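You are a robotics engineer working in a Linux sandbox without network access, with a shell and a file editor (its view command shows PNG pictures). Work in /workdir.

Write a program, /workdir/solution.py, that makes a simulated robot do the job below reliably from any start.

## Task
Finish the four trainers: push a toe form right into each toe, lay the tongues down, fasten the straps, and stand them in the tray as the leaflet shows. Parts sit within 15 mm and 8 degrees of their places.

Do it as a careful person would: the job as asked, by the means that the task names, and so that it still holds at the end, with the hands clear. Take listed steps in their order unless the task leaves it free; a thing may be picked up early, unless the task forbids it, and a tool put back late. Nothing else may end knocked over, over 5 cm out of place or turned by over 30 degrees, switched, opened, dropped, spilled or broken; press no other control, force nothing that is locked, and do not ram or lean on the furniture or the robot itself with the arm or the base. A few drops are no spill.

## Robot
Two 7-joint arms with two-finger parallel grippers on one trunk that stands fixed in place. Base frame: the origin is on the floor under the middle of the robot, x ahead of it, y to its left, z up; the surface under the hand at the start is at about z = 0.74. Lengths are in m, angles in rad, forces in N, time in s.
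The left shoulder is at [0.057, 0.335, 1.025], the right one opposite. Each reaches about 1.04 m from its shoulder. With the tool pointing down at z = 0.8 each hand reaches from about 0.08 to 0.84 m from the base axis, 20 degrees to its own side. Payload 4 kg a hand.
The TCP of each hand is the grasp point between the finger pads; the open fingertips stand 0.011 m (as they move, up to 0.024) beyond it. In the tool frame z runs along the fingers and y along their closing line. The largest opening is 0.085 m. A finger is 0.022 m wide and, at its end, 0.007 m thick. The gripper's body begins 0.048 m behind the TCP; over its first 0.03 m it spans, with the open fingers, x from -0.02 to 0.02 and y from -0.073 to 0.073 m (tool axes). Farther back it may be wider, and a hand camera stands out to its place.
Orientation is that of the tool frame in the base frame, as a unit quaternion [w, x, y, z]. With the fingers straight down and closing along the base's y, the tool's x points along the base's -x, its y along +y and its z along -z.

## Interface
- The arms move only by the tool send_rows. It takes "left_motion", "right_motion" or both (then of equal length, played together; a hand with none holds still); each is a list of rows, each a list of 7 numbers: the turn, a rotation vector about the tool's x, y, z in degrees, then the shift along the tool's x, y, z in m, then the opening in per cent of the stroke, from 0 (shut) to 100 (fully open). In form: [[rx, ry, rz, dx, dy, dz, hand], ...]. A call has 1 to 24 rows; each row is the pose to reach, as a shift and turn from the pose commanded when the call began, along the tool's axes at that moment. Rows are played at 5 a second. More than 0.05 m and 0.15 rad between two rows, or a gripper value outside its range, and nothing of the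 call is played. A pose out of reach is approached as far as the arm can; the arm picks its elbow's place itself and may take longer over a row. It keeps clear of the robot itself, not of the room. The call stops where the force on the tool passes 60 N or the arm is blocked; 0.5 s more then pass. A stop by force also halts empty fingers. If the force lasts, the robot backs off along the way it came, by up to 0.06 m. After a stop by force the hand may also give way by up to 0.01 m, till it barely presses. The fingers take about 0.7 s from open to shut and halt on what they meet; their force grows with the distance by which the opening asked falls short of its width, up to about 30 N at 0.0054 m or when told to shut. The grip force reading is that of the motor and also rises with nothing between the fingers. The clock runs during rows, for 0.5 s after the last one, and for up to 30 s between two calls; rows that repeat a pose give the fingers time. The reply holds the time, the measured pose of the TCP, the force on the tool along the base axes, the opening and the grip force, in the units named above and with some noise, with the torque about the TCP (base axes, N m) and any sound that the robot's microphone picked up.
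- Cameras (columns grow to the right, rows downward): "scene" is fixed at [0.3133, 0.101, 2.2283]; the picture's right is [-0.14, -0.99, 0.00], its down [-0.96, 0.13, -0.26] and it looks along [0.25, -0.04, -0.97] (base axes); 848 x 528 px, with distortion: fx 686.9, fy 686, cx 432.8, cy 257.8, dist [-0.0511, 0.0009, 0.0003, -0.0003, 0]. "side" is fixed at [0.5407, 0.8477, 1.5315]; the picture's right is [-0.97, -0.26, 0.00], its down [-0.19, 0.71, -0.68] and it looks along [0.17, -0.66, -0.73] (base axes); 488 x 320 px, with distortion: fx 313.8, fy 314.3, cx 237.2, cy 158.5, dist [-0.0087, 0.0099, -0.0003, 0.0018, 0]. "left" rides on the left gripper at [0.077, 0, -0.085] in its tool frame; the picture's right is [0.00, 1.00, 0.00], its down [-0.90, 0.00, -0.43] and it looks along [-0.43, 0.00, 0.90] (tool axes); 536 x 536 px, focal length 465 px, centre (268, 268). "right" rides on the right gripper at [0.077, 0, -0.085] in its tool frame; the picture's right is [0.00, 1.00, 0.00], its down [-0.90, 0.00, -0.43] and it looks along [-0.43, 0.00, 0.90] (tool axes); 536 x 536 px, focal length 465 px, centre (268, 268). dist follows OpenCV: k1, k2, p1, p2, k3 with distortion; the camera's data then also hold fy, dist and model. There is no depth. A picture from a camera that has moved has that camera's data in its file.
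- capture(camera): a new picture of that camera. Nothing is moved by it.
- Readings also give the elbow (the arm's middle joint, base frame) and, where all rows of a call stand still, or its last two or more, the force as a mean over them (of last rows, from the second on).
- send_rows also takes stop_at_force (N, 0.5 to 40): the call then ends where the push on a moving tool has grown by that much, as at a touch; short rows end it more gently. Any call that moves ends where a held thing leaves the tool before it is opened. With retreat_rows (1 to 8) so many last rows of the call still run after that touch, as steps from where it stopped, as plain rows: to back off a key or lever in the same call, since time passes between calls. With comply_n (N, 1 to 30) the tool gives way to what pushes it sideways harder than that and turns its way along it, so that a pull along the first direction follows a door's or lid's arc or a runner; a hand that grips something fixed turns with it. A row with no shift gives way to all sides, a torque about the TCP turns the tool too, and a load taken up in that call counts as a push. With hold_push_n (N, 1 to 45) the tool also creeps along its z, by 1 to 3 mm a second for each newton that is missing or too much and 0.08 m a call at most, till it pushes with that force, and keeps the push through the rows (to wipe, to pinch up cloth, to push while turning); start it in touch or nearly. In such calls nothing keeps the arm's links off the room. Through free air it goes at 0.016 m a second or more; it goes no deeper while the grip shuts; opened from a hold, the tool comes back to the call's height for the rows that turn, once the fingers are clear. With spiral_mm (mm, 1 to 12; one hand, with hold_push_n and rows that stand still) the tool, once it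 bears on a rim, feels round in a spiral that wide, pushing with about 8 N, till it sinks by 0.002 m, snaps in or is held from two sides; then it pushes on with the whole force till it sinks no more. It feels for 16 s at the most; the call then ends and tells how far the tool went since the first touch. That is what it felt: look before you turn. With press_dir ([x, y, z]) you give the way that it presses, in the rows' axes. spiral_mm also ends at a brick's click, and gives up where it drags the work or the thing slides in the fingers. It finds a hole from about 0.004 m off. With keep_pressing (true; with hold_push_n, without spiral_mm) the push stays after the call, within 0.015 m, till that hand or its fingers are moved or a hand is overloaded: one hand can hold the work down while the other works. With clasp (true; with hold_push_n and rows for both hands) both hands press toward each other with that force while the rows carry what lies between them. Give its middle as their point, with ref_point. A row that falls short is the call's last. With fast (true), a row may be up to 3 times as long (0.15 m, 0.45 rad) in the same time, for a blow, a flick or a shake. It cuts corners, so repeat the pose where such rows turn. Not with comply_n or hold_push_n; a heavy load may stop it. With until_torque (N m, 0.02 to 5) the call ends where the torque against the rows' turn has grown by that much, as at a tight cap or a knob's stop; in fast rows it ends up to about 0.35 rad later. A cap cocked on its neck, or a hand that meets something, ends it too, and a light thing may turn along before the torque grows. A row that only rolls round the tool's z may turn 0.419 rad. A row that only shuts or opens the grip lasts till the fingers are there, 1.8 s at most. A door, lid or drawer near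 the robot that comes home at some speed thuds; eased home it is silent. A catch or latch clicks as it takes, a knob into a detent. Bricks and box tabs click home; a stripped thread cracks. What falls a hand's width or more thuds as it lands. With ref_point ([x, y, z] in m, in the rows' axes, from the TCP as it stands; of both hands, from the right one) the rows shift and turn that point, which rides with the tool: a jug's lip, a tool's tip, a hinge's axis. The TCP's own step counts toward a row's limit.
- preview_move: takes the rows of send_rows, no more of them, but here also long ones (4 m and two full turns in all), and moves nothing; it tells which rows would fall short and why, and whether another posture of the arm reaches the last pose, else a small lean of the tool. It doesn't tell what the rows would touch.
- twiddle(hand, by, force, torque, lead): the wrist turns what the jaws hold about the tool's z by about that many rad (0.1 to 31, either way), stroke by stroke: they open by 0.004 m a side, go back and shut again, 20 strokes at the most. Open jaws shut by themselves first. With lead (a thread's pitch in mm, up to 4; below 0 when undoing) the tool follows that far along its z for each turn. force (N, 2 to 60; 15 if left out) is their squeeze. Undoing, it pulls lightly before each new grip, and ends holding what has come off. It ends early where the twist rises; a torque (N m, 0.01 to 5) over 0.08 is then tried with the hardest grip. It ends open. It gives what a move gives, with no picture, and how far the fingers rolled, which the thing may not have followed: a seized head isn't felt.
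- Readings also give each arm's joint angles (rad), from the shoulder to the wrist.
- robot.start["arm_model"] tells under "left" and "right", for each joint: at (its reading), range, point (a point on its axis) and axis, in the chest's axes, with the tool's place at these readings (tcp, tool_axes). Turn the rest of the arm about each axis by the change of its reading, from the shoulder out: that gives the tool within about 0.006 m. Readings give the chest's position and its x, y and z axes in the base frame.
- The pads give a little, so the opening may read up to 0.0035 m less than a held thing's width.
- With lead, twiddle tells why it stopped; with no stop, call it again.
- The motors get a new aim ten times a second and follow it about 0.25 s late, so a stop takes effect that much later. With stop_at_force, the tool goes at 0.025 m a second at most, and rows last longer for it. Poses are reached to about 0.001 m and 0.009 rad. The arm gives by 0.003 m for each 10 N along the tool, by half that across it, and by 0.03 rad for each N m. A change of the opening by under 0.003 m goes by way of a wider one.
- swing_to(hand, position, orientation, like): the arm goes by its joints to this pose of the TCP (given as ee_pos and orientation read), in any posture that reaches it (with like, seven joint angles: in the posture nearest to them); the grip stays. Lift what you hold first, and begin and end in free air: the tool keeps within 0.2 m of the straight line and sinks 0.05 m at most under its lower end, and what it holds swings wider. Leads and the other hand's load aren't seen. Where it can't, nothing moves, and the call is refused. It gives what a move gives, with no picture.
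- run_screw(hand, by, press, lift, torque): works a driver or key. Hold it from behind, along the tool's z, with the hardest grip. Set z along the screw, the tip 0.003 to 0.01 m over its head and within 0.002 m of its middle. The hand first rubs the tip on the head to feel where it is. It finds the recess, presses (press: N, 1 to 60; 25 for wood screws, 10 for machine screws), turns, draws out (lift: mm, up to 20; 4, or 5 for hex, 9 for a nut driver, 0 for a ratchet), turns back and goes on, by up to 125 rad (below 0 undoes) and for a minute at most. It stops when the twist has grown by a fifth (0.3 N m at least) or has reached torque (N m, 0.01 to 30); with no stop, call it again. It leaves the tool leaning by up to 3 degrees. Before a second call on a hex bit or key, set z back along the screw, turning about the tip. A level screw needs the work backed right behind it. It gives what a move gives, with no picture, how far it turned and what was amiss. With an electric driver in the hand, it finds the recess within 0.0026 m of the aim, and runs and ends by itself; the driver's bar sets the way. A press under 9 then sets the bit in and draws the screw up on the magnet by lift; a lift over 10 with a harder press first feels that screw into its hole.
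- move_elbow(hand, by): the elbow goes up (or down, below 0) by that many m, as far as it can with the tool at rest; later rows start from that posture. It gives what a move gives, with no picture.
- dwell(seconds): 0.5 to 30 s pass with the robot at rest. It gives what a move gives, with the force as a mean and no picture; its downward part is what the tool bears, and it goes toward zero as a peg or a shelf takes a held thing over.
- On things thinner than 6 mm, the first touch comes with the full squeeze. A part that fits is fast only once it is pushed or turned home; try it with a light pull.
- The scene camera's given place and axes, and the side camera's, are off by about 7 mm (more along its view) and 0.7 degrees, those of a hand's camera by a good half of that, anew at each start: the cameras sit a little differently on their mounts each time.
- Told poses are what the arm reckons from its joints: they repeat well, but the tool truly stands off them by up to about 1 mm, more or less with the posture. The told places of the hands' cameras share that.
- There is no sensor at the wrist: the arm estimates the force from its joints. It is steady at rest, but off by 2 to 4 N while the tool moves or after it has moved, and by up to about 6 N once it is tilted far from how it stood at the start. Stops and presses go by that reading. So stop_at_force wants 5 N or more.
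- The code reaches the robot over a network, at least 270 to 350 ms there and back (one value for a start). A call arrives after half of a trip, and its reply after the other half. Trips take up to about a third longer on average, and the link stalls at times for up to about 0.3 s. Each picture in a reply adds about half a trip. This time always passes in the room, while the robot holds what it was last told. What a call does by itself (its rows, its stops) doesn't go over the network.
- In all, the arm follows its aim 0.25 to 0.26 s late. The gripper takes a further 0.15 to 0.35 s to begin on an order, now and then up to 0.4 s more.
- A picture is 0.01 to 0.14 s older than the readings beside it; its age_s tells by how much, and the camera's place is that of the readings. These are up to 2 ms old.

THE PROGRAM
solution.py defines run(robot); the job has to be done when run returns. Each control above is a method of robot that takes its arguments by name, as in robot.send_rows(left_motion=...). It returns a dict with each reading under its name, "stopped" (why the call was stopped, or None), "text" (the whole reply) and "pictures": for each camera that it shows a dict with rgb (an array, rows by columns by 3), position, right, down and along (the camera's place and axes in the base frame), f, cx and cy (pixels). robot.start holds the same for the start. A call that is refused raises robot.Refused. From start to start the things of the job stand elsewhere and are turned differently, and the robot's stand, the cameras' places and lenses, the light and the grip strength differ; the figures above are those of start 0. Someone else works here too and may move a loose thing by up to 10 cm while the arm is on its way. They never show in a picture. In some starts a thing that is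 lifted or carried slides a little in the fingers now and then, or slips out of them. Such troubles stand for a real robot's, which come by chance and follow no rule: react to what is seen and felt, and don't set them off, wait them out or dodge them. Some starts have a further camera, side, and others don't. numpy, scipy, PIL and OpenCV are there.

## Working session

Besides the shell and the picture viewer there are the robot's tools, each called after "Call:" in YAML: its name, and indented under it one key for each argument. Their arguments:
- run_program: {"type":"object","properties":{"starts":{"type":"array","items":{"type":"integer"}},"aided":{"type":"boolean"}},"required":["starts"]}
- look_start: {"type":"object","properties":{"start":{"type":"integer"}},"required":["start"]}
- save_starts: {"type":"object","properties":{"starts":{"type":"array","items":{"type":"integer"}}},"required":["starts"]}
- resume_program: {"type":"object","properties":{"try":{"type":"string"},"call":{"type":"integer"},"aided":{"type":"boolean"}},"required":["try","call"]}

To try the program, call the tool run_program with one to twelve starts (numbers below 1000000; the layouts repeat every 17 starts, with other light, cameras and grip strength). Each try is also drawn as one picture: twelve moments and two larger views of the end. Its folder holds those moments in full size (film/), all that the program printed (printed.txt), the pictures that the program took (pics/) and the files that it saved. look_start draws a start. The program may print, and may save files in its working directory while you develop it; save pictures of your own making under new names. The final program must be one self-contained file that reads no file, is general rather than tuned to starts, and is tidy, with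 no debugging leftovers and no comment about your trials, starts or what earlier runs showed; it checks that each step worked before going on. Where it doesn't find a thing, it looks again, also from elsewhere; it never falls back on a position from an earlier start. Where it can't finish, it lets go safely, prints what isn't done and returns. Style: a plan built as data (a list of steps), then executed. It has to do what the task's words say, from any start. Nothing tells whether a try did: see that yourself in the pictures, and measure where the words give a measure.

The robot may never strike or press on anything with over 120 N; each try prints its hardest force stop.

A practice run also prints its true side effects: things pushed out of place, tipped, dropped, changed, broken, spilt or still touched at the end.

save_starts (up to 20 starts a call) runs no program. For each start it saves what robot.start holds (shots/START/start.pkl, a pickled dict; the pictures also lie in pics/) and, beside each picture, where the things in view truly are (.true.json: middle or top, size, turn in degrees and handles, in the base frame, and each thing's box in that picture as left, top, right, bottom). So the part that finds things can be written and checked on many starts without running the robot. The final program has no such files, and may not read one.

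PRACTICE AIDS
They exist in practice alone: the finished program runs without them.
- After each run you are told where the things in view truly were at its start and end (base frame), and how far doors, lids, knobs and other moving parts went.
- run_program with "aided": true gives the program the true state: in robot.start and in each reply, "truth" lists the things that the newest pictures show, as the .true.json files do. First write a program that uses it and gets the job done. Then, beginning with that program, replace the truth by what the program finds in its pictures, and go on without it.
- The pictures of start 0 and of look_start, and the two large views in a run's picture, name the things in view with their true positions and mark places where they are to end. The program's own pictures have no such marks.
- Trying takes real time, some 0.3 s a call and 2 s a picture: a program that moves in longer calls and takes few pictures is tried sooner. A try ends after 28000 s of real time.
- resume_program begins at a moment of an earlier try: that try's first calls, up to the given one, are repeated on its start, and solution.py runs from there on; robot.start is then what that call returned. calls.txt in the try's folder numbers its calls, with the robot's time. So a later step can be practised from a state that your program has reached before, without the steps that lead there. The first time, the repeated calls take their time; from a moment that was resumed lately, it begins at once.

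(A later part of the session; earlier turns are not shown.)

```bash
cd /workdir && cat src/3_*.py src/4_*.py
```

```text
# ------------------------------------------------------------------------------------ vision

CAMERA_MOUNT = pose((0.077, 0, -0.085), turn("y", -25.5) @ turn("z", 90))
TABLE_TINT = np.float32([0.62, 1.0, 0.78])

# For each kind of patch in a thing's outline: how well each class of pixel speaks for it.
PATCHES = {
    "around": {},
    "leather": {"white": 1, "grey": 0.2, "blue": 0.5, "green": 0.5, "table": -1, "dark": -1},
    "blue": {"blue": 2, "table": -1, "dark": -1},
    "green": {"green": 2, "table": -0.5, "dark": -1},
    "lining": {"white": 0.5, "grey": 0.5, "table": -0.5, "dark": -0.3},
    "black": {"dark": 1, "white": -1, "grey": -1, "table": -1, "blue": -1, "green": -1},
    "gloss": {"dark": 1, "white": -1, "grey": 0.3, "table": -0.5, "blue": -1, "green": -1},
    "sticker": {"white": 2, "grey": 1, "dark": -2},
    "tongue": {"white": 0.8, "grey": 0.4, "blue": 0.8, "green": 0.8, "table": -0.5},
    "strap": {"white": 0.5, "grey": 0.1, "table": -0.5, "dark": -0.5},
    "plain": {"white": 1, "grey": 1, "table": -1, "dark": -1},
}
PATCH_CODES = {name: code for code, name in enumerate(PATCHES, 1)}


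@lru_cache(maxsize=None)
def shoe_patches(colour, side, tongue_down, strapped):
    rear, front = strap_edges(side, strapped)
    parts = [("leather", np.vstack([ring(SOLE, 3), ring(SOLE, 27), ring(UPPER, 45)]), "hull"),
             ("leather", np.vstack([ring(UPPER, 45), ring(COLLAR)]), "hull"),
             (colour, ring(TOE_MESH), "outline"),
             ("lining", ring(OPENING), "outline"),
             ("black", ring(INSOLE, 24), "lining"),
             ("sticker", disc(-60, 24, 10), "black"),
             ("tongue", tongue_outline(tongue_down), "hull")]
    parts += [("strap", np.vstack([rear[i:i + 2], front[i:i + 2]]), "hull")
              for i in range(len(rear) - 1)]
    toe_inward = level(0, 0, 1.15 * side)
    return [(kind, carry(toe_inward, points), manner) for kind, points, manner in parts]


def patches(thing):
    """How a thing looks: (kind, points, how it is drawn or what it shows through), in order."""
    if isinstance(thing, Shoe):
        return shoe_patches(thing.colour, thing.side, thing.tongue_down, thing.strapped)
    if isinstance(thing, Form):
        shell = np.vstack(FORM_ARCHES)
        return [("around", shell * (1.2, 1.35, 1), "hull"), ("black", shell, "hull"),
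                ("gloss", shell * (0.8, 0.55, 0.6) + mm(-4, 0, 12), "hull"),
                ("sticker", disc(-31, 37.5, 8), "outline")]
    if isinstance(thing, Tray):
        body = np.vstack([rectangle(*TRAY_HALF, TRAY_HEIGHT), rectangle(*(TRAY_HALF - 0.003), 0)])
        return [("around", body * (1.1, 1.06, 1), "hull"), ("plain", body, "hull")]
    return [("plain", np.vstack(thing.edges), "hull")]


def classify(rgb):
    """Soft classes of the pixels; the table's own green serves to even out light and cast."""
    image = cv2.GaussianBlur(rgb.astype(np.float32), (0, 0), 1.0) + 8
    red, green, blue = np.log(image).transpose(2, 0, 1)
    cloth = (2 * green - red - blue > 0.55) & (green - blue > 0.15) & (image[..., 1] > 70)
    unclipped = ramp(image.min(2), 250, 228)
    reference = np.median(image[cloth], 0) if cloth.mean() > 0.01 else 150 * TABLE_TINT
    image *= TABLE_TINT / reference
    red, green, blue = np.log(image).transpose(2, 0, 1)
    over_red, over_blue = green - red, green - blue
    cloth = (cloth & (image[..., 1] > 0.6) & (over_blue > 0.17)).astype(np.float32)
    light = ((cv2.blur(cloth * image[..., 1], (201, 201)) + 0.02)
             / (cv2.blur(cloth, (201, 201)) + 0.02))
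    bright = image[..., 1] / light
    speckle = cv2.getStructuringElement(cv2.MORPH_ELLIPSE, (7, 7))
    dark = ramp(cv2.morphologyEx(bright, cv2.MORPH_OPEN, speckle), 0.62, 0.44)
    tinted = ramp(over_red, 0.17, 0.33) * (1 - dark) * unclipped
    table = tinted * ramp(over_blue - 0.25 * over_red, -0.02, 0.05)
    mesh = ramp(over_blue, -0.10, -0.20) * (1 - dark - tinted) * unclipped
    plain = 1 - dark - tinted - mesh
    white = plain * ramp(bright, 1.0, 1.35)
    return {"dark": dark, "table": table, "green": tinted - table, "blue": mesh,
            "white": white, "grey": plain - white,
            "dyed": ramp(np.abs(np.maximum(green, blue) - red), 0.2, 0.35) * unclipped}, bright


def tool_of(shot):
    told = pose(shot["position"], np.column_stack([shot[k] for k in ("right", "down", "along")]))
    return told @ inverse(CAMERA_MOUNT)


def sight_pads(shots):
    """Points on the edges of the open pads (tool frame) and the directions in which they show."""
    tip, half = finger_reach(FULL_GAP), FULL_GAP / 2
    edges = [((-0.007, half, tip), (0.007, half, tip), -1),
             ((-0.011, half, tip - 0.005), (-0.011, half, tip - 0.028), -1),
             ((0.011, half + 0.0013, tip - 0.005), (0.011, half + 0.0013, tip - 0.022), 1)]
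    spots = np.vstack([np.linspace(a, b, 16) * (1, s, 1) for a, b, _ in edges for s in (1, -1)])
    brighter = np.repeat([way * s for _, _, way in edges for s in (1, -1)], 16)
    greys = [np.log(shot["rgb"].astype(np.float32).mean(2) + 8) for shot in shots]
    focus, centre = shots[0]["f"], np.array([shots[0]["cx"], shots[0]["cy"]]) - 0.5

    def directions(changes):
        seen = carry(inverse(CAMERA_MOUNT), spots) - changes[:, None, :3]
        roll = changes[:, None, 3:] / 0.06 * (1, -1)
        return (seen[..., :2] + roll * seen[..., 1::-1]) / seen[..., 2:]

    best = np.zeros(4)
    for step, count, rolls, blur in ((0.0012, 15, 0, 3), (0.0004, 4, 4, 1.5), (0.0001, 4, 4, 1)):
        slope = np.median([np.gradient(cv2.GaussianBlur(grey, (0, 0), blur), axis=1) * blur
                           for grey in greys], 0)
        span = range(-count, count + 1)
        grid = best + step * np.array(list(itertools.product(span, span, span,
                                                             range(-rolls, rolls + 1))))
        slopes = cv2.remap(slope, np.float32(directions(grid) * focus + centre), None,
                           cv2.INTER_LINEAR)
        best = grid[np.tanh(4 * brighter * slopes).mean(1).argmax()]
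    return spots, directions(best[None])[0]


def matched_rays(shots):
    """For each pair of pictures: both tool poses and the rays to the features that they share."""
    sift, matcher = cv2.SIFT_create(contrastThreshold=0.02), cv2.BFMatcher()
    marked = []
    for shot in shots:
        marks, traits = sift.detectAndCompute(cv2.cvtColor(shot["rgb"], cv2.COLOR_RGB2GRAY), None)
        if len(marks) > 10:
            plane = (np.array([m.pt for m in marks]) + 0.25 - (shot["cx"], shot["cy"])) / shot["f"]
            marked.append((tool_of(shot), np.column_stack([plane, np.ones(len(marks))]), traits))
    pairs = []
    for (tool_a, rays_a, traits_a), (tool_b, rays_b, traits_b) in itertools.combinations(marked, 2):
        sure = [(first.queryIdx, first.trainIdx)
                for first, second in matcher.knnMatch(traits_a, traits_b, k=2)
                if first.distance < 0.7 * second.distance]
        if len(sure) > 10 and math.dist(tool_a[:3, 3], tool_b[:3, 3]) > 0.05:
            in_a, in_b = np.array(sure).T
            pairs.append((tool_a, tool_b, rays_a[in_a], rays_b[in_b]))
    return pairs


def calibrate_mount(shots):
    """The camera's true pose on the hand: the pads show where they are and shared rays meet."""
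    spots, shown = sight_pads(shots)
    pairs, focus = matched_rays(shots), shots[0]["f"]

    def mount(change):
        return CAMERA_MOUNT @ pose(change[:3], Rotation.from_rotvec(change[3:]).as_matrix())

    def misfit(change):
        seen = carry(inverse(mount(change)), spots)
        errors = [focus * (seen[:, :2] / seen[:, 2:] - shown).ravel(), change[3:] / 0.02]
        for tool_a, tool_b, rays_a, rays_b in pairs:
            link = inverse(tool_a @ mount(change)) @ tool_b @ mount(change)
            normals = np.cross(link[:3, 3], rays_b @ link[:3, :3].T)
            errors.append(focus * (normals * rays_a).sum(1) / np.linalg.norm(normals, axis=1))
        return np.concatenate(errors)

    change = np.zeros(6)
    for tolerance in (8.0, 2.0, 0.6):
        change = least_squares(misfit, change, loss="cauchy", f_scale=tolerance, x_scale=0.005).x
    return mount(change)


class Picture:
    """A hand camera's picture, with the parts that the hand itself hides masked."""

    def __init__(self, shot, mount, gap):
        self.tool = tool_of(shot)
        self.camera = self.tool @ mount
        self.focus, self.centre = shot["f"], np.array([shot["cx"], shot["cy"]]) - 0.5
        self.classes, self.bright = classify(shot["rgb"])
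        self.size = self.bright.shape
        hidden = np.zeros(self.size, np.uint8)
        for box, side in itertools.product(corners(hand_boxes(gap)[:4]), (1, -1)):
            self.fill(hidden, carry(self.tool, box * (1, side, 1)), 1)
        self.free = cv2.dilate(hidden, np.ones((13, 13))) == 0
        self.evidence = np.stack([np.zeros(self.size, np.float32)] + [
            sum((weight * self.classes[name] for name, weight in weights.items()),
                np.zeros(self.size, np.float32)) for weights in PATCHES.values()])

    def project(self, points):
        seen = carry(inverse(self.camera), points)
        return seen[..., :2] / np.maximum(seen[..., 2:], 0.02) * self.focus + self.centre

    def ground(self, pixel, height):
        """Where a pixel's ray is at that height over the table."""
        ray = self.camera[:3, :3] @ np.r_[(pixel - self.centre) / self.focus, 1]
        return self.camera[:3, 3] + ray * (TABLE_Z + height - self.camera[2, 3]) / min(ray[2], -0.05)

    def sample(self, image, points):
        """The image at a grid of points, and which of them are in plain view."""
        u, v = np.float32(self.project(points)).transpose(2, 0, 1)
        return (cv2.remap(image, u, v, cv2.INTER_LINEAR),
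                cv2.remap(np.float32(self.free), u, v, cv2.INTER_LINEAR) > 0.99)

    def fill(self, canvas, points, code, hull=True):
        outline = np.int32(np.round(self.project(points) * 16))
        cv2.fillPoly(canvas, [cv2.convexHull(outline) if hull else outline], code, shift=4)

    def draw(self, thing):
        canvas = np.zeros(self.size, np.uint8)
        for kind, points, manner in patches(thing):
            points = carry(thing.pose, points)
            if manner in PATCH_CODES:
                layer = np.zeros_like(canvas)
                self.fill(layer, points, PATCH_CODES[manner])
                canvas[(layer == canvas) & (layer > 0)] = PATCH_CODES[kind]
            else:
                self.fill(canvas, points, PATCH_CODES[kind], manner == "hull")
        return canvas

    def besides(self, things):
        """Mask of what is hidden neither by the hand nor by these things."""
        covered = np.zeros(self.size, np.uint8)
        for thing in things:
            covered |= self.draw(thing) > PATCH_CODES["around"]
        return self.free & (cv2.dilate(covered, np.ones((5, 5))) == 0)

    def score(self, thing, mask):
        canvas = (self.draw(thing) * mask).ravel()
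        pixels = np.flatnonzero(canvas)
        return float(self.evidence.reshape(len(self.evidence), -1)[canvas[pixels], pixels].sum())

    def share(self, canvas, kind, *names):
        """The part of a drawn patch that is of the named classes; None where it is not in view."""
        patch = canvas == PATCH_CODES[kind]
        if patch.sum() < 40:
            return None
        return float(sum(self.classes[name][patch].mean() for name in names))

    def in_view(self, thing, mask):
        u, v = np.float32(self.project(thing.cloud()[None, ::5])).transpose(2, 0, 1)
        return float(cv2.remap(np.float32(mask), u, v, cv2.INTER_NEAREST).mean())

    def blobs(self, image, mask, height, least_area):
        """Middles of the blobs of a class that cover at least that area, largest first."""
        solid = cv2.morphologyEx(np.uint8((image > 0.5) & mask), cv2.MORPH_OPEN, np.ones((7, 7)))
        _, _, stats, middles = cv2.connectedComponentsWithStats(solid)
        found = []
        for pixels, middle in zip(stats[1:, cv2.CC_STAT_AREA], middles[1:]):
            place = self.ground(middle, height)
            area = pixels * (carry(inverse(self.camera), place)[2] / self.focus) ** 2
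            if area > least_area:
                found.append((area, place))
        return [place for _, place in sorted(found, key=lambda entry: -entry[0])]


def likeness(thing, picture, mask):
    """From 0 to 1: how well the least convincing visible patch of a thing matches."""
    if isinstance(thing, Shoe):
        tests = [(thing.colour, thing.colour), ("black", "dark"),
                 ("leather", "white", "grey", thing.colour)]
    elif isinstance(thing, Form):
        tests = [("black", "dark"), ("around", "table", "grey", "white")]
    else:
        tests = [("plain", "white", "grey"), ("around", "table", "dark")]
    canvas = picture.draw(thing) * mask
    shares = [picture.share(canvas, *test) for test in tests]
    return min((share for share in shares if share is not None), default=0.0)


def slide_on_table(x, y, swing):
    return level(x, y, math.degrees(swing))


def fit(thing, views, first=0.008, last=0.0004, change=slide_on_table):
    """Move a copy of a thing till it best explains the views (picture, mask); with its score."""
    lever = 0.6 * np.abs(thing.surface).max()
    moves = [np.array(move) * sign for sign in (1, -1)
             for move in ((1, 0, 0), (0, 1, 0), (0, 0, 1), (0, 0.7, 0.7), (0, 0.7, -0.7))]

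    def score(candidate):
        return sum(picture.score(candidate, mask) for picture, mask in views)

    best, step = score(thing), first
    for _ in range(60):
        before = best
        for x, y, swing in np.array(moves) * step:
            candidate = replace(thing, pose=thing.pose @ change(x, y, swing / lever))
            value = score(candidate)
            if value > best:
                best, thing = value, candidate
        if best == before:
            step /= 2
            if step < last:
                break
    return best, thing


def best_fit(guesses, views, keep=2, first=0.008):
    guesses = sorted(guesses, key=lambda guess: -sum(p.score(guess, mask) for p, mask in views))
    rough = [fit(guess, views, first, 0.002) for guess in guesses[:keep]]
    return fit(max(rough, key=lambda entry: entry[0])[1], views, 0.001)[1]


def poses_around(place, offset, turns, z=TABLE_Z):
    """Poses of every heading that put a thing's point (offset, 0) at a place."""
    return [level(*place[:2], yaw, z) @ pose((-offset, 0, 0)) for yaw in turns]


def find_shoes(picture, kinds, others=()):
    """Upright shoes in a picture, each a copy of that one of the kinds which it resembles most."""
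    found = []
    for colour in sorted({kind.colour for kind in kinds}):
        for toe in picture.blobs(picture.classes[colour], picture.besides(others), 0.052, 0.0008):
            mask = picture.besides([*others, *found])
            guesses = [replace(kind, pose=frame) for kind in kinds if kind.colour == colour
< truncated lines 301-303 >
...ture, mask) > 0.6:
                found.append(shoe)
    return found


def find_forms(picture, tray, others=()):
    found = []
    for middle in picture.blobs(picture.classes["dark"], picture.besides(others), 0.02, 0.0014):
        floor = TABLE_Z + (TRAY_FLOOR if tray and tray.holds(middle) else 0)
        for _ in range(2):
            mask = picture.besides([*others, *found])
            guesses = [Form(frame) for frame in poses_around(middle, 0, range(0, 360, 20), floor)]
            form = best_fit(guesses, [(picture, mask)], keep=3, first=0.016)
            form = best_fit([form, Form(form.pose @ level(0, 0, 180))], [(picture, mask)])
            if picture.in_view(form, mask) < 0.6 or likeness(form, picture, mask) < 0.72:
                break
            found.append(form)
    return found


def plain_blobs(views, height, least_area):
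    return [middle for picture, mask in views for middle in picture.blobs(
        picture.classes["grey"] + picture.classes["white"], mask, height, least_area)]


def find_tray(pictures, others):
    views = [(picture, picture.besides(others)) for picture in pictures]
    guesses = [Tray(frame) for middle in plain_blobs(views, TRAY_HEIGHT, 0.02)
               for frame in poses_around(middle, 0, range(-90, 90, 15))]
    guesses = [guess for guess in guesses if any(p.in_view(guess, p.free) > 0.6 for p in pictures)]
    if guesses:
        tray = best_fit(guesses, views, keep=3, first=0.032)
        if any(picture.in_view(tray, picture.free) > 0.6 and likeness(tray, picture, mask) > 0.75
               for picture, mask in views):
            return tray
    return None


def find_leaflet(pictures, table, others):
    views = [(picture, picture.besides(others)) for picture in pictures]
    guesses = [Leaflet(frame) for middle in plain_blobs(views, 0.055, 0.015)
               if table.right < middle[1] < table.left and middle[0] > table.front
               for frame in poses_around(middle, 0.04, (-15, 0, 15))]
    return best_fit(guesses, views, first=0.032) if guesses else None


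@dataclass
class Table:
    front: float
    right: float
    left: float

    def bears(self, points):
        x, y = points[:, 0], points[:, 1]
        return x.min() > self.front + 0.01 and y.min() > self.right and y.max() < self.left


def find_table(pictures):
    """The table's edges: where its green ends, seen from above, with a drop in brightness."""
    step = 0.002
    xs, ys = np.arange(0.3, 1.05, step), np.arange(-1.0, 1.0, step)
    grid = np.stack(np.meshgrid(xs, ys, TABLE_Z, indexing="ij"), -1)[:, :, 0]
    layers = [picture.sample(picture.classes["table"] * np.minimum(picture.bright, 1) ** 2, grid)
              for picture in pictures]
    cloth = np.max([values * seen for values, seen in layers], 0)

    def span(profile, places):
        inside = np.flatnonzero(profile > 0.65)
        if not len(inside):
            raise Setback("the table is not in view")
        return places[inside[0]], places[inside[-1]]

    return Table(span(np.percentile(cloth, 92, axis=1), xs)[0],
                 *span(np.percentile(cloth, 85, axis=0), ys))


def label_contrast(picture, tray):
    """How much brighter the middle of the tray's heel wall is than the rest; None if unseen."""
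    ys, zs = np.arange(-0.09, 0.091, 0.003), np.arange(0.003, 0.018, 0.001)
    wall = np.stack(np.meshgrid(0.002 - TRAY_HALF[0], ys, zs, indexing="ij"), -1)[0]
    values, seen = picture.sample(picture.bright, carry(tray.pose, wall))
    if seen.mean() < 0.95:
        return None
    columns = values.mean(1)
    return float(np.median(columns[np.abs(ys) < 0.04]) / np.median(columns[np.abs(ys) > 0.052]))


def lattice(xs, ys, z):
    return np.stack(np.meshgrid(xs, ys, z, indexing="ij"), -1)[:, :, 0] / 1000


def form_seat(picture, shoe):
    """How the form sits in a shoe, told by its sticker; None if only the plain insole shows."""
    def brightness(points):
        return picture.sample(picture.bright, carry(shoe.pose, points))[0]

    def find_disc(places, radius):
        places = places.reshape(-1, 3)
        inside, outside = (ramp(brightness(places[:, None] + disc(0, 0, size)), 0.35, 0.6)
                           for size in (0.8 * radius, 1.3 * radius))
        contrasts = inside.mean(1) - outside[:, 2:-1].mean(1)
        return places[contrasts.argmax()], contrasts.max()

    sticker, contrast = find_disc(lattice(range(-52, 25), range(-16, 17), 61.5), 8)
    if contrast > 0.55:
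        along = brightness(sticker + lattice(range(-9, 10), range(-5, 6), 0)).max(1)
        foreshortened = sticker[0] < 0.008 and (along > 0.6 * along.max()).sum() < 10
        return Seat(standing=True) if foreshortened else Seat(19 - 1000 * sticker[0], 1000 * sticker[1])
    front = brightness(lattice(range(-30, 12), range(-9, 10), 50))
    if np.std(front - cv2.GaussianBlur(front, (0, 0), 4)) < 0.025:
        return None
    insole_label = find_disc(lattice(range(-67, -53), range(-6, 7), 24), 9.8)[1]
    return Seat(standing=insole_label > 0.8)


def closures(picture, shoe):
    """Whether a shoe's tongue lies down and its strap runs across it, as seen from above."""
    def dyed(*lines):
        points = carry(shoe.pose, skin(*lines, spacing=0.002))
        return picture.sample(picture.classes["dyed"], points[None])[0].mean()

    tongue = dyed(*(mm((x, -15, z), (x, 15, z)) for x, z in ((-13, 93), (-23, 99))))
    uncovered = dyed(*(mm(*((x, shoe.side * y, z) for y, z in STRAP_SHUT[2:6])) for x in (-3, 7)))
    return bool(tongue > 0.4), bool(tongue > 0.4 and uncovered < 0.1)


# -------------------------------------------------------------------------------------- arms

class Arm:
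    """Kinematics of one arm. Joint angles are in radians, a row for each of several postures."""

    def __init__(self, start, side):
        model = start["arm_model"][side]
        chest = pose(start["chest position"], np.array(start["chest axes"]).T)
        self.at, (self.low, self.high) = np.array(model["at"]), np.array(model["range"]).T
        self.points = carry(chest, model["point"])
        self.axes = np.array(model["axis"]) @ chest[:3, :3].T
        self.axes /= np.linalg.norm(self.axes, axis=1, keepdims=True)
        self.tool = chest @ pose(model["tcp"], np.array(model["tool_axes"]).T)
        self.screws = np.zeros((7, 4, 4))
        self.screws[:, :3, :3] = np.cross(np.eye(3), self.axes[:, None])
        self.screws[:, :3, 3] = np.cross(self.points, self.axes)
        (self.upright,), (joints,), (axes,) = self.forward(np.zeros((1, 7)))
        self.senses = np.sign(axes[range(7), [2, 1, 2, 1, 2, 1, 2]])
        self.shoulder = np.r_[joints[0, :2], joints[1, 2]]
        self.upper, self.fore, self.wrist = np.diff([*joints[[1, 3, 5], 2], self.upright[2, 3]])
        self.reach = self.upper + self.fore - 0.007

    def forward(self, angles):
        change = (angles - self.at)[..., None, None]
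        links = (np.eye(4) + np.sin(change) * self.screws
                 + (1 - np.cos(change)) * (self.screws @ self.screws))
        frames = np.stack(list(itertools.accumulate(links.swapaxes(0, 1), np.matmul)), 1)
        joints = (frames[..., :3, :3] @ self.points[..., None])[..., 0] + frames[..., :3, 3]
        axes = (frames[..., :3, :3] @ self.axes[..., None])[..., 0]
        return frames[:, -1] @ self.tool, joints, axes

    def toward(self, angles, goal, rounds):
        """Least change of the joints that brings the tool to a pose, and what is still amiss."""
        for _ in range(rounds):
            tool, joints, axes = self.forward(angles)
            error = np.hstack([goal[:3, 3] - tool[:, :3, 3],
                               0.15 * np.cross(tool[:, :3, :3], goal[None, :3, :3], axis=1).sum(2)])
            slopes = np.dstack([np.cross(axes, tool[:, None, :3, 3] - joints), 0.3 * axes])
            gram = slopes.swapaxes(1, 2) @ slopes + 5e-5 * np.eye(6)
            change = (slopes @ np.linalg.solve(gram, error[..., None]))[..., 0]
            change /= np.maximum(1, np.abs(change).max(1, keepdims=True) / 0.2)
            angles = np.clip(angles + change, self.low, self.high)
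        return angles, np.linalg.norm(error, axis=1)

    def wrist_offset(self, tool):
        return tool[:3, 3] - self.wrist * tool[:3, 2] - self.shoulder

    def reaches(self, tool):
        return 0.30 < np.linalg.norm(self.wrist_offset(tool)) <= self.reach

    def drawn_in(self, tool, spare=0.002):
        """The pose, moved level toward the shoulder if it is out of reach."""
        offset = self.wrist_offset(tool)
        most = math.sqrt(max((self.reach - spare) ** 2 - offset[2] ** 2, 0))
        return shifted(tool, *offset[:2] * min(0, most / np.linalg.norm(offset[:2]) - 1))

    def bearing(self, place):
        return math.degrees(math.atan2(place[1] - self.shoulder[1], place[0] - self.shoulder[0]))

    def postures(self, tool):
        """Postures for a pose, with the elbow swung to several places and the wrist either way."""
        offset = self.wrist_offset(tool)
        distance = np.linalg.norm(offset)
        ahead = offset / distance
        aside = np.cross((0, 0, 1), ahead) / np.linalg.norm(ahead[:2])
        along = (self.upper ** 2 - self.fore ** 2 + distance ** 2) / (2 * distance)
        out = math.sqrt(max(self.upper ** 2 - along ** 2, 1e-4))

        def point_at(frame, direction, sign=None):
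            x, y, z = frame.T @ direction
            sign = sign or math.copysign(1, x)
            twist, bend = math.atan2(sign * y, sign * x), sign * math.atan2(math.hypot(x, y), z)
            return [twist, bend], frame @ Rotation.from_euler("ZY", (twist, bend)).as_matrix()

        seeds = []
        for swing, sign in itertools.product(np.radians([0, 12, -12, 25, -25, 45, -45]), (1, -1)):
            elbow = along * ahead + out * (math.cos(swing) * np.cross(ahead, aside)
                                           + math.sin(swing) * aside)
            shoulder_angles, frame = point_at(np.eye(3), elbow)
            elbow_angles, frame = point_at(frame, offset - elbow, 1)
            wrist_angles, frame = point_at(frame, tool[:3, 2], sign)
            spin = math.radians(heading(frame.T @ tool[:3, :3] @ self.upright[:3, :3].T))
            seeds.append(self.senses * (shoulder_angles + elbow_angles + wrist_angles + [spin]))
        angles, error = self.toward(np.clip(seeds, self.low, self.high), tool, 8)
        return angles[error < 0.0005]

    def follow(self, angles, path):
        """Joint angles (posture, step, joint) along a path, for the postures that can keep to it."""
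        trail, worst = [angles], np.zeros(len(angles))
        for goal in path:
            angles, error = self.toward(angles, goal, 3)
            trail.append(angles)
            worst = np.maximum(worst, error)
        return np.stack(trail, 1)[worst < 0.001]


class Hand:
    """One arm with its gripper and camera, as the robot's controls drive them."""

    def __init__(self, robot, side):
        self.robot, self.side, self.arm = robot, side, Arm(robot.start, side)
        self.mount = CAMERA_MOUNT
        self.rest = pose(self.arm.shoulder + (0.38, 0, 0.07), aim(pitch=10))
        self.load = self.grip = None  # the held thing, posed in the tool frame, and how it is held
        self.read(robot.start)
        self.asked_pose, self.asked_gap = self.pose, self.gap

    def read(self, reply):
        """Take in the readings. A form tapers, so the opening tells how far it has slid down."""
        w, x, y, z = reply[f"{self.side}_orientation"]
        tool = pose(reply[f"{self.side}_ee_pos"], Rotation.from_quat((x, y, z, w)).as_matrix())
        gap = float(np.clip(reply[f"{self.side}_finger_gap"], 0, FULL_GAP))
        if isinstance(self.load, Form) and abs(gap - self.gap) < 0.012:
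            upward = (tool[2, :3] + self.pose[2, :3]) / 2
            self.load.pose = shifted(self.load.pose, *upward * (gap - self.gap) / FORM_TAPER)
        self.pose, self.gap, self.angles = tool, gap, np.array(reply[f"{self.side}_joint angles"])

    def move(self, goals, step=0.03, touch=None):
        """Go through the poses. False if the tool was stopped, as by a touch of that force."""
        path = subdivided(self.asked_pose, goals, step, min(7.5, 600 * step))
        options = {"stop_at_force": touch} if touch else {}
        while path:
            part, path = path[:24], path[24:]
            rows = [np.r_[Rotation.from_matrix(change[:3, :3]).as_rotvec(degrees=True),
                          change[:3, 3], 100 * self.asked_gap / FULL_GAP].tolist()
                    for change in inverse(self.asked_pose) @ np.array(part)]
            reply = self.robot.send_rows(**{f"{self.side}_motion": rows}, **options)
            self.read(reply)
            if not reply["stopped"] and "out of reach" not in reply["text"]:
                self.asked_pose = part[-1]
                continue
            self.asked_pose = self.pose
            distances = [math.dist(self.pose[:3, 3], tool[:3, 3]) for tool in part]
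            if "left the tool" in str(reply["stopped"]) and not self.load:
                path = subdivided(self.pose, part[np.argmin(distances):] + path, step)
            elif reply["stopped"] or distances[-1] > 0.003:
                return False
        return True

    def must_move(self, goals, step=0.03, touch=None):
        if not self.move(goals, step, touch):
            raise Setback(f"the {self.side} hand was stopped on its way")

    def set_gap(self, gap):
        gap = min(gap, FULL_GAP)
        if abs(gap - self.asked_gap) > 0.001:
            self.asked_gap = gap
            self.move([self.asked_pose] * 3)

    def swing(self, goal, posture):
        x, y, z, w = Rotation.from_matrix(goal[:3, :3]).as_quat().tolist()
        try:
            reply = self.robot.swing_to(hand=self.side, position=goal[:3, 3].tolist(),
                                        orientation=[w, x, y, z], like=posture.tolist())
        except self.robot.Refused:
            return False
        self.read(reply)
        self.asked_pose = self.pose if reply["stopped"] else goal
        return not reply["stopped"]

    def capture(self):
        return self.robot.capture(camera=self.side)["pictures"][self.side]

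    def picture(self):
        return Picture(self.capture(), self.mount, self.gap)

    def take(self, thing, grip):
        self.set_gap(grip.width - grip.squeeze)
        self.load, self.grip = replace(thing, pose=inverse(grip.tool)), grip

    def feels_something(self):
        return self.gap > self.asked_gap + 0.0012

    def feel_hold(self):
        if not self.feels_something() or abs(self.gap - self.grip.width) > 0.005 + self.grip.width / 10:
            raise Setback(f"the {self.side} hand has no proper hold")

    def held(self):
        """The held thing where it is now, in a list that is empty if there is none."""
        return [replace(self.load, pose=self.pose @ self.load.pose)] if self.load else []
```

```bash
cd /workdir && cat src/5_*.py src/6_*.py
```

```text
# ---------------------------------------------------------------------------------- planning

SAFE_Z = TABLE_Z + 0.215
WALL_GAP = 0.012  # beyond the table's sides everything counts as wall
LEAST_ROOM = 0.002
AMPLE_ROOM = 0.012
STRAP_GIVE = mm(0, 0, 0, 4, 0, 0)  # the hand's sides may brush the strap of the shoe they work on


@dataclass
class Leg:
    goals: list
    gap: float
    work: Thing = None  # what the fingers, but not the rest of the hand, may touch
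    load: Thing = None  # what is carried clear of everything, posed in the tool frame


@dataclass
class Motion:
    cost: float
    hand: Hand
    legs: list
    purpose: object = None
    entry: np.ndarray = None
    posture: np.ndarray = None


@lru_cache(maxsize=None)
def hand_shape(gap):
    boxes = hand_boxes(gap)
    outline = corners(boxes).reshape(-1, 3)
    return np.float32(boxes), np.vstack([outline, outline * (1, -1, 1)])


def distance_to_boxes(tools, boxes, cloud):
    local = np.float32((cloud - tools[:, None, :3, 3]) @ tools[:, :3, :3]).reshape(-1, 3)
    local[:, 1] = np.abs(local[:, 1])
    low, high = boxes[:, ::2], boxes[:, 1::2]
    near = local[np.all((local > low.min(0) - AMPLE_ROOM) & (local < high.max(0) + AMPLE_ROOM), 1)]
    outside = np.maximum(0, np.maximum(low - near[:, None], near[:, None] - high))
    return math.sqrt((outside ** 2).sum(2).min(initial=AMPLE_ROOM ** 2))


class Planner:
    """Chooses among motions, given the things that they have to keep clear of."""

    def __init__(self, table, things):
        self.right, self.left = table.right - WALL_GAP, table.left + WALL_GAP
        self.cloud = np.vstack([np.zeros((1, 3))] + [thing.cloud() for thing in things])
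        self.tree = cKDTree(self.cloud)

    def wall_room(self, points):
        return min(points[..., 1].min() - self.right, self.left - points[..., 1].max())

    def room_for(self, points):
        nearest = self.tree.query(points.reshape(-1, 3), distance_upper_bound=0.02)[0].min()
        return min(nearest - 0.003, self.wall_room(points), AMPLE_ROOM)

    def room(self, tools, leg):
        tools = np.array(tools)
        boxes, outline = hand_shape(leg.gap)

        def swept(points):
            return points @ tools[:, :3, :3].swapaxes(1, 2) + tools[:, None, :3, 3]

        points = swept(outline)
        low, high = points.min((0, 1)) - AMPLE_ROOM, points.max((0, 1)) + AMPLE_ROOM
        if points[..., 2].min() < TABLE_Z + 0.001 or self.wall_room(points) < LEAST_ROOM:
            return 0
        if leg.work and distance_to_boxes(tools, boxes[3:] - STRAP_GIVE, leg.work.cloud()) == 0:
            return 0
        near = self.cloud[np.all((self.cloud > low) & (self.cloud < high), 1)]
        room = min(self.wall_room(points), distance_to_boxes(tools, boxes, near))
        if leg.load and room >= LEAST_ROOM:
            room = min(room, self.room_for(swept(leg.load.cloud()[::2])))
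        return room

    def raised(self, hand, tool, leg):
        """The pose, lifted over everything on the table and kept well off the walls."""
        points = carry(tool, np.vstack([hand_shape(leg.gap)[1]]
                                       + ([leg.load.cloud()] if leg.load else [])))
        aside = (max(0, self.right + 0.03 - points[:, 1].min())
                 + min(0, self.left - 0.03 - points[:, 1].max()))
        rise = max(0, SAFE_Z - points[:, 2].min())
        return hand.arm.drawn_in(shifted(tool, 0, aside, rise), 0.012)

    def strain(self, arm, trails):
        """How unwelcome each trail of joint angles is; infinite where the arm would not fit."""
        joints = arm.forward(trails.reshape(-1, 7))[1].reshape(*trails.shape, 3)
        ys = joints[:, :, [3, 5], 1]
        wall = np.minimum(ys - self.right, self.left - ys).min((1, 2)) - 0.058
        slack = np.minimum(trails - arm.low, arm.high - trails).min(1)
        fastest = np.abs(np.diff(trails, axis=1)).max((1, 2), initial=0)
        cost = (4 * (np.maximum(0, 0.45 - slack) ** 2).sum(1) + 3 * ramp(wall, 0.04, 0) ** 2
                + 10 * np.maximum(0, fastest - 0.25)
                + (trails ** 2).mean(1) @ (0.03, 0, 0.1, 0, 0.15, 0, 0.03))
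        fits = (wall > 0) & (slack.min(1) > 0.06) & (joints[:, :, 3, 2].min(1) > SAFE_Z + 0.05)
        return np.where(fits, cost, np.inf)

    def posture_for(self, hand, entry, path):
        """The best posture in which to begin a path, with its cost."""
        trails = hand.arm.follow(hand.arm.postures(entry), path)
        if not len(trails):
            return math.inf, None
        costs = self.strain(hand.arm, trails)
        choice = (costs + 0.02 * ((trails[:, 0] - hand.angles) ** 2).sum(1)).argmin()
        return costs[choice], trails[choice, 0]

    def swing_is_clear(self, hand, posture):
        trail = np.linspace(hand.angles, posture, 16)[1:]
        return (self.room(hand.arm.forward(trail)[0], Leg([], hand.gap, load=hand.load)) > 0
                and np.isfinite(self.strain(hand.arm, trail[None, 2:])[0]))

    def low_way(self, motion):
        """A way to a motion's start that keeps the held thing low, if the arm can go it."""
        hand, goals = motion.hand, [goal for leg in motion.legs for goal in leg.goals]
        start, leg = hand.asked_pose, Leg([], hand.gap, load=hand.load)
        for top in start[2, 3] + np.arange(0, 0.16, 0.03):
            ends = [shifted(tool, z=max(0, top - tool[2, 3])) for tool in (start, goals[0])]
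            way = [hand.arm.drawn_in(tool) for tool in subdivided(start, ends + goals[:1], 0.025, 7)]
            if self.room(subdivided(start, way, 0.012, 5), leg) > 0.008:
                trails = hand.arm.follow(hand.angles[None], subdivided(start, way + goals, 0.03))
                if len(trails) and self.strain(hand.arm, trails)[0] < 4:
                    return way
        return None

    def rough_cost(self, motion):
        """The cost as far as the given poses alone tell it."""
        arm = motion.hand.arm
        if not all(arm.reaches(goal) for leg in motion.legs for goal in leg.goals):
            return math.inf
        return motion.cost + self.crowding((leg.goals, leg) for leg in motion.legs)

    def crowding(self, stretches):
        least = AMPLE_ROOM
        for tools, leg in stretches:
            least = min(least, self.room(tools, leg))
            if least < LEAST_ROOM:
                return math.inf
        return 3 * ramp(least, AMPLE_ROOM, LEAST_ROOM) ** 2

    def complete(self, motion):
        """The motion with its way in from above, a last leg back up, its posture and full cost."""
        hand, first, last = motion.hand, motion.legs[0], motion.legs[-1]
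        entry = self.raised(hand, first.goals[0], first)
        legs = motion.legs + [replace(last, goals=[self.raised(hand, last.goals[-1], last)])]
        starts = [entry] + [leg.goals[-1] for leg in legs]
        cost = motion.cost + self.crowding((subdivided(start, leg.goals, 0.012, 5), leg)
                                           for start, leg in zip(starts, legs))
        if math.isinf(cost):
            return replace(motion, cost=cost)
        path = subdivided(entry, [goal for leg in legs for goal in leg.goals], 0.03)
        strain, posture = self.posture_for(hand, entry, path)
        return replace(motion, cost=cost + strain, legs=legs, entry=entry, posture=posture)

    def ranked(self, motions):
        """The feasible motions, roughly the cheapest first; each is worked out only when due."""
        queue = [(motion.cost, number, 0, motion) for number, motion in enumerate(motions)]
        heapq.heapify(queue)
        while queue:
            cost, number, stage, motion = heapq.heappop(queue)
            if stage == 2:
                yield motion
                continue
            if stage == 0:
                cost = self.rough_cost(motion)
            else:
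                motion = self.complete(motion)
                cost = motion.cost - 0.3
            if math.isfinite(cost):
                heapq.heappush(queue, (cost, number, stage + 1, motion))

    def best(self, motions):
        return next(self.ranked(motions), None)


# --------------------------------------------------------------------- families of motions

@dataclass
class Grip:
    cost: float
    tool: np.ndarray  # in the thing's frame
    opening: float
    width: float
    squeeze: float  # by how much less than that width the fingers are asked for


def fingertips(place, rotation, gap=0.0):
    """The tool pose that has its fingertips at a place given in millimetres."""
    return pose(mm(*place) - finger_reach(gap) * rotation[:, 2], rotation)


def waist_grip(cost, x, pitch, roll=0, spin=0):
    """A form's sides are parallel only round its middle; the pads' lowest corners go to x."""
    rotation = aim(0, pitch, roll, spin)
    corner = 11 * rotation[:, 0] * -np.sign(round(rotation[2, 0], 3))
    height = 1000 * WAIST_HEIGHT - abs(roll) / 4
    return Grip(cost, fingertips((x, 0, height) - corner, rotation, WAIST), 0.068, WAIST, 0.0043)


# Only a form that is held from behind can be led nose first into a shoe.
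LEAD_GRIPS = [waist_grip((50 - pitch) / 15, -7, pitch) for pitch in (50, 45, 40)]
NOMINAL_HOLD = Form(inverse(LEAD_GRIPS[0].tool))
CARRY_GRIPS = [waist_grip((roll / 6) ** 2 + (pitch / 45) ** 2 + abs(x - 2) / 20, x, pitch, roll, spin)
               for x in (2, -4, 9) for pitch in range(-60, 61, 10) for spin in (0, 180)
               for roll in (0, 4, -4, 8, -8)]
SHOE_GRIPS = [Grip(((pitch - 5) / 20) ** 2, fingertips((-32, 0, 53), aim(0, pitch, 0, spin), 0.085),
                   0.085, 0.073, 0.073)
              for pitch in range(-35, 36, 5) for spin in (0, 180)]
COLLAR_GRIPS = [Grip(2 + (pitch / 25) ** 2,
                     fingertips((-52, 25 * side, 64), aim(10 * side, pitch, 0, spin), 0.008),
                     0.028, 0.008, 0.008)
                for side in (1, -1) for pitch in range(-30, 41, 10) for spin in (0, 180)]


def motion(cost, hand, legs, purpose=None):
    """A candidate motion; it costs more the farther the camera is turned round to the robot."""
    tool = legs[0].goals[-1]
    twist = wrapped(heading(tool) - hand.arm.bearing(tool[:3, 3]))
    return Motion(cost + (twist / 150) ** 2, hand, legs, purpose)


def over(hand, tool, height):
    return hand.arm.drawn_in(shifted(tool, z=height))


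def looks(hand, spot, height, table, yaws=None):
    """Camera poses that show a spot from that height over the table, steeply if possible."""
    for slant, yaw in itertools.product((8, 16, 24, 32, 40), yaws or (0, hand.arm.bearing(spot))):
        rotation = aim(yaw, 25.5 + slant)
        back = turn("z", yaw)[:, 0] * (TABLE_Z + height - spot[2]) * math.tan(math.radians(slant))
        x, y = spot[:2] - back[:2]
        if hand.load:
            y -= math.copysign(0.36 * (height - 0.05), y)
        camera = (x, np.clip(y, table.right + 0.1, table.left - 0.1), TABLE_Z + height)
        tool = pose(camera - rotation @ CAMERA_MOUNT[:3, 3], rotation)
        leg = Leg([tool], hand.gap if hand.load else FULL_GAP, load=hand.load)
        yield Motion(slant / 10 + abs(yaw) / 60, hand, [leg])


def label_looks(hand, tray, distance):
    spot = carry(tray.pose, (-TRAY_HALF[0], 0, 0.01))
    for slant, yaw in itertools.product((35, 28), (0, 20, -20, 35, -35)):
        rotation = aim(heading(tray.pose) + yaw, slant + 14)
        camera = spot - aim(heading(tray.pose) + yaw, slant)[:, 2] * (distance + 0.1)
        tool = pose(camera - rotation @ CAMERA_MOUNT[:3, 3], rotation)
        yield Motion((35 - slant) / 10 + abs(yaw) / 40, hand, [Leg([tool], FULL_GAP)])


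def picks(hand, form, grips):
    for grip in grips:
        tool = form.pose @ grip.tool
        if hand.arm.reaches(tool):
            load = replace(form, pose=inverse(grip.tool))
            yield motion(grip.cost, hand, [Leg([over(hand, tool, 0.05)], grip.opening, form),
                                           Leg([tool], grip.opening, form),
                                           Leg([over(hand, tool, 0.05)], grip.width),
                                           Leg([over(hand, tool, 0.08)], grip.width, load=load)],
                         grip)


def set_downs(hand, load, width, spots):
    for cost, spot in spots:
        tool = spot @ inverse(load.pose)
        yield motion(cost, hand, [Leg([over(hand, tool, 0.035)], width, load=load),
                                  Leg([tool], width),
                                  Leg([tool, over(hand, tool, 0.05)], width + 0.014)], spot)


def slides(form):
    """How a form can be pushed about: (spot and direction of the push, the poses it passes)."""
    rim = [(-57, 0, 0), (51, 0, 180)] + [
        (x, side * y, -side * way) for side in (1, -1) for x, y, way in
        ((-44, 18, 78), (-28, 22, 85), (0, 26, 90), (24, 24, 98), (34, 21, 108))]
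    for (x, y, way), count in itertools.product(rim, (3, 5, 7, 9)):
        push = turn("z", way)[:, 0]
        swing = (x * push[1] - y * push[0]) / FORM_SPREAD ** 2
        advance = 10 / (1 + (FORM_SPREAD * swing) ** 2)
        stride = level(*mm(*push[:2]) * advance, math.degrees(swing * advance))
        yield level(*mm(x, y), way), list(itertools.accumulate([form.pose] + [stride] * count,
                                                               np.matmul))


def run_up(tool, way, points):
    """How far the shut fingers can go that way before they meet one of the points."""
    boxes = hand_boxes(0)[:4]
    boxes[:, 2] = -boxes[:, 3]
    local = np.repeat(carry(inverse(tool), points), 2, axis=1)
    crossings = (local[:, None] - boxes) / np.repeat(way @ tool[:3, :3] + 1e-9, 2)
    enter, leave = np.sort(crossings.reshape(-1, 3, 2)).T
    return enter.max(0)[enter.max(0) < leave.min(0)].min(initial=math.inf)


def nudges(hand, spot, trail):
    """Shut fingers push or draw a form by a spot, so that it passes through the trail of poses."""
    bearing = hand.arm.bearing(trail[0][:3, 3])
    tips = (4, 18) if spot[0, 3] < -0.02 else (4,)
    for pitch, yaw, tip in itertools.product((14, 20, 26, 32, 38, 45, 54), (0, 25, -25), tips):
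        rotation = aim(bearing + yaw, pitch)
        place = mm(0, 0, tip + 11 * math.sin(math.radians(pitch)))

        def at(frame, standoff=0.0):
            tool, way = fingertips(1000 * carry(frame @ spot, place), rotation), (frame @ spot)[:3, 0]
            return shifted(tool, *way * (min(run_up(tool, way, Form(frame).cloud()), 0) - standoff))

        if hand.arm.reaches(begin := at(trail[0], 0.008)) and hand.arm.reaches(at(trail[-1])):
            end = at(trail[-1], 0.008)
            yield motion((pitch / 50) ** 2 + abs(yaw) / 80 + tip / 20 + 40 * max(spot[0, 3], 0), hand,
                         [Leg([over(hand, begin, 0.05)], 0), Leg([begin], 0),
                          Leg([at(frame) for frame in trail[1::2]], 0),
                          Leg([end, over(hand, end, 0.05)], 0)], trail[-1])


def fork_legs(shoe):
    """Round the tail of a form that is lodged between the collars, down with it, and away."""
    def tips_at(*points):
        return [shoe.pose @ fingertips((x, 0, z), aim(pitch=pitch), FORK) for x, z, pitch in points]

    return [Leg(tips_at((-47.5, 116, 4)), WAIST + 0.012, shoe),
            Leg(tips_at((-41, 102, 4), (-39, 89, 8), (-36, 85, 12)), FORK, shoe),
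            Leg(tips_at((-50, 125, 8)), FORK + 0.010, shoe)]


def form_easings(hand, shoe):
    yield motion(0, hand, fork_legs(shoe))


def insertions(hand, shoe, load):
    """Lodge a form nose first between the collars, then ease it through."""
    def rim_at(*points):
        return [shoe.pose @ pose(mm(x, 0, z), turn("y", dip)) @ pose(mm(7, 0, -2.5))
                @ inverse(load.pose) for x, z, dip in points]

    yield motion(0, hand, [Leg(rim_at((-84, 182, 58), (-72, 162, 58)), WAIST, shoe, load),
                           Leg(rim_at((-30, 95, 58), (-30.5, 92.5, 52), (-34, 92.5, 46)), WAIST, shoe),
                           *fork_legs(shoe)])


def strokes(hand, shoe, after, cost, lead, stroke, leave, gaps=(0, 0)):
    """Fingers come in, feel their way on a shoe and go on briskly; points are (x, y, z, rotation)."""
    def leg(points, gap, work):
        return Leg([shoe.pose @ fingertips(point[:3], point[3], gaps[0]) for point in points],
                   gap, work)

    return motion(cost, hand, [leg(lead, gaps[0], shoe), leg(stroke, gaps[0], after),
                               leg(leave, gaps[1], after)])


def heel_strokes(hand, shoe):
    """One finger of the open hand slips down between heel and form and edges the form on."""
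    for spin, pitch in itertools.product((90, -90), (0, 6)):
        def pad_at(*points):
            return [(x - 500 * FULL_GAP, 0, z - 500 * FULL_GAP * math.radians(pitch),
                     aim(0, pitch, 0, spin)) for x, z in points]

        yield strokes(hand, shoe, shoe, pitch / 3, pad_at((-83, 122)),
                      pad_at((-83, 77), (-94, 74), (-94, 63), (-84, 60), (-70, 52), (-44, 52)),
                      pad_at((-50, 55), (-50, 125)), (FULL_GAP, FULL_GAP))


def form_pushes(hand, shoe, seat=Seat(50)):
    """Shut fingers meet a form's tail high up, steer it to the middle and push it on."""
    meeting, aside = -22 - min(seat.shortfall, 52), np.clip(1.3 * seat.skew, -7, 7)
    behind = np.clip(meeting - 6, -79, -45)
    if seat.standing:
        behind, feel, push = -48, [(-48, 0, 52)], (-45, 0, 50)
    elif seat.shortfall > 38:
        feel, push = [(behind, 0, 84), (behind + 12, aside / 2, 79)], (-38, aside / 2, 58)
    else:
        feel, push = [(behind, 0, 52), (meeting, aside, 50)], (-8, 0, 50)
    leave = [push] * 3 + [(push[0] - 14, 0, push[2] + 2), (push[0] - 20, 0, 125)]
    for pitch in (0, 6, -6, 12):
        yield strokes(hand, shoe, shoe, abs(pitch) / 6,
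                      *([(*point, aim(pitch=pitch)) for point in points]
                        for points in ([(behind, 0, 135)], feel, leave)))


def form_presses(hand, shoe, seat=Seat(20)):
    """The fingers open between heel and form, and so press it home with a firmer push."""
    middle = np.clip(-22 - seat.shortfall, -66, -41)
    for spin, pitch in itertools.product((90, -90), (0, 6)):
        lean, behind = aim(0, pitch, 0, spin), min(middle, -55)
        yield strokes(hand, shoe, shoe, pitch / 3, [(behind, 0, 122, lean)],
                      [(behind, 0, 55, lean), (middle, 0, 55, lean)], [(middle, 0, 125, lean)],
                      (0, 0.052))


def tongue_strokes(hand, shoe):
    for pitch, roll in itertools.product((10, 0, 20, 30), (0, 12, -12)):
        lean = aim(0, pitch, roll)
        path = [(62, 128), (35, 128), (15, 124), (0, 118), (-10, 112), (-14, 106), (-14, 100)]
        yield strokes(hand, shoe, replace(shoe, tongue_down=True),
                      abs(pitch - 10) / 10 + abs(roll) / 8, [(62, 0, 165, lean)],
                      [(x, 0, z, lean) for x, z in path], [(-8, 0, 150, lean)])


def strap_strokes(hand, shoe):
    for pitch, roll in itertools.product((5, -5, 15, 25), (0, 12, 24, 34, -12)):
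        def at(y, z, share):
            return 5, shoe.side * y, z, aim(0, pitch, shoe.side * roll * share)

        outside = 100 - max(roll, 0) / 4
        path = [(outside, 157, 1), (75, 148, 0.8), (55, 135, 0.5), (40, 122, 0.2), (28, 112, 0),
                (20, 105, 0), (18, 100, 0), (18, 87, 0)]
        yield strokes(hand, shoe, replace(shoe, strapped=True),
                      abs(pitch - 5) / 10 + abs(roll) / 20, [at(outside, 195, 1)],
                      [at(*point) for point in path], [at(18, 140, 0)])


def shoe_moves(hand, shoe, goal, grips, heights):
    """Grip a shoe, take it at one of the heights to a goal, turning either way, and let go."""
    shortest = wrapped(heading(goal) - heading(shoe.pose))
    swings = [shortest] + ([shortest - math.copysign(360, shortest)] if abs(shortest) > 100 else [])
    for grip, height, swing in itertools.product(grips, heights, swings):
        begin, end = shoe.pose @ grip.tool, goal @ grip.tool
        if not (hand.arm.reaches(begin) and hand.arm.reaches(end)):
            continue
        shares = np.linspace(0, 1, 2 + int(abs(swing) / 20))
        way = [hand.arm.drawn_in(level(*(shoe.pose + share * (goal - shoe.pose))[:2, 3],
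                                       heading(shoe.pose) + share * swing, TABLE_Z + height)
                                 @ grip.tool) for share in shares]
        clear = min(height, 0.035)
        load = replace(shoe, pose=inverse(grip.tool))
        yield motion(grip.cost + 10 * height + abs(swing) / 360, hand,
                     [Leg([over(hand, begin, 0.06)], grip.opening, shoe),
                      Leg([begin], grip.opening, shoe),
                      Leg([shifted(begin, z=clear), way[0]], grip.width),
                      Leg(way[1:], grip.width, load=load),
                      Leg([shifted(end, z=clear), end], grip.width),
                      Leg([end, over(hand, end, 0.06)], grip.opening, replace(shoe, pose=goal))],
                     (grip, goal))
```

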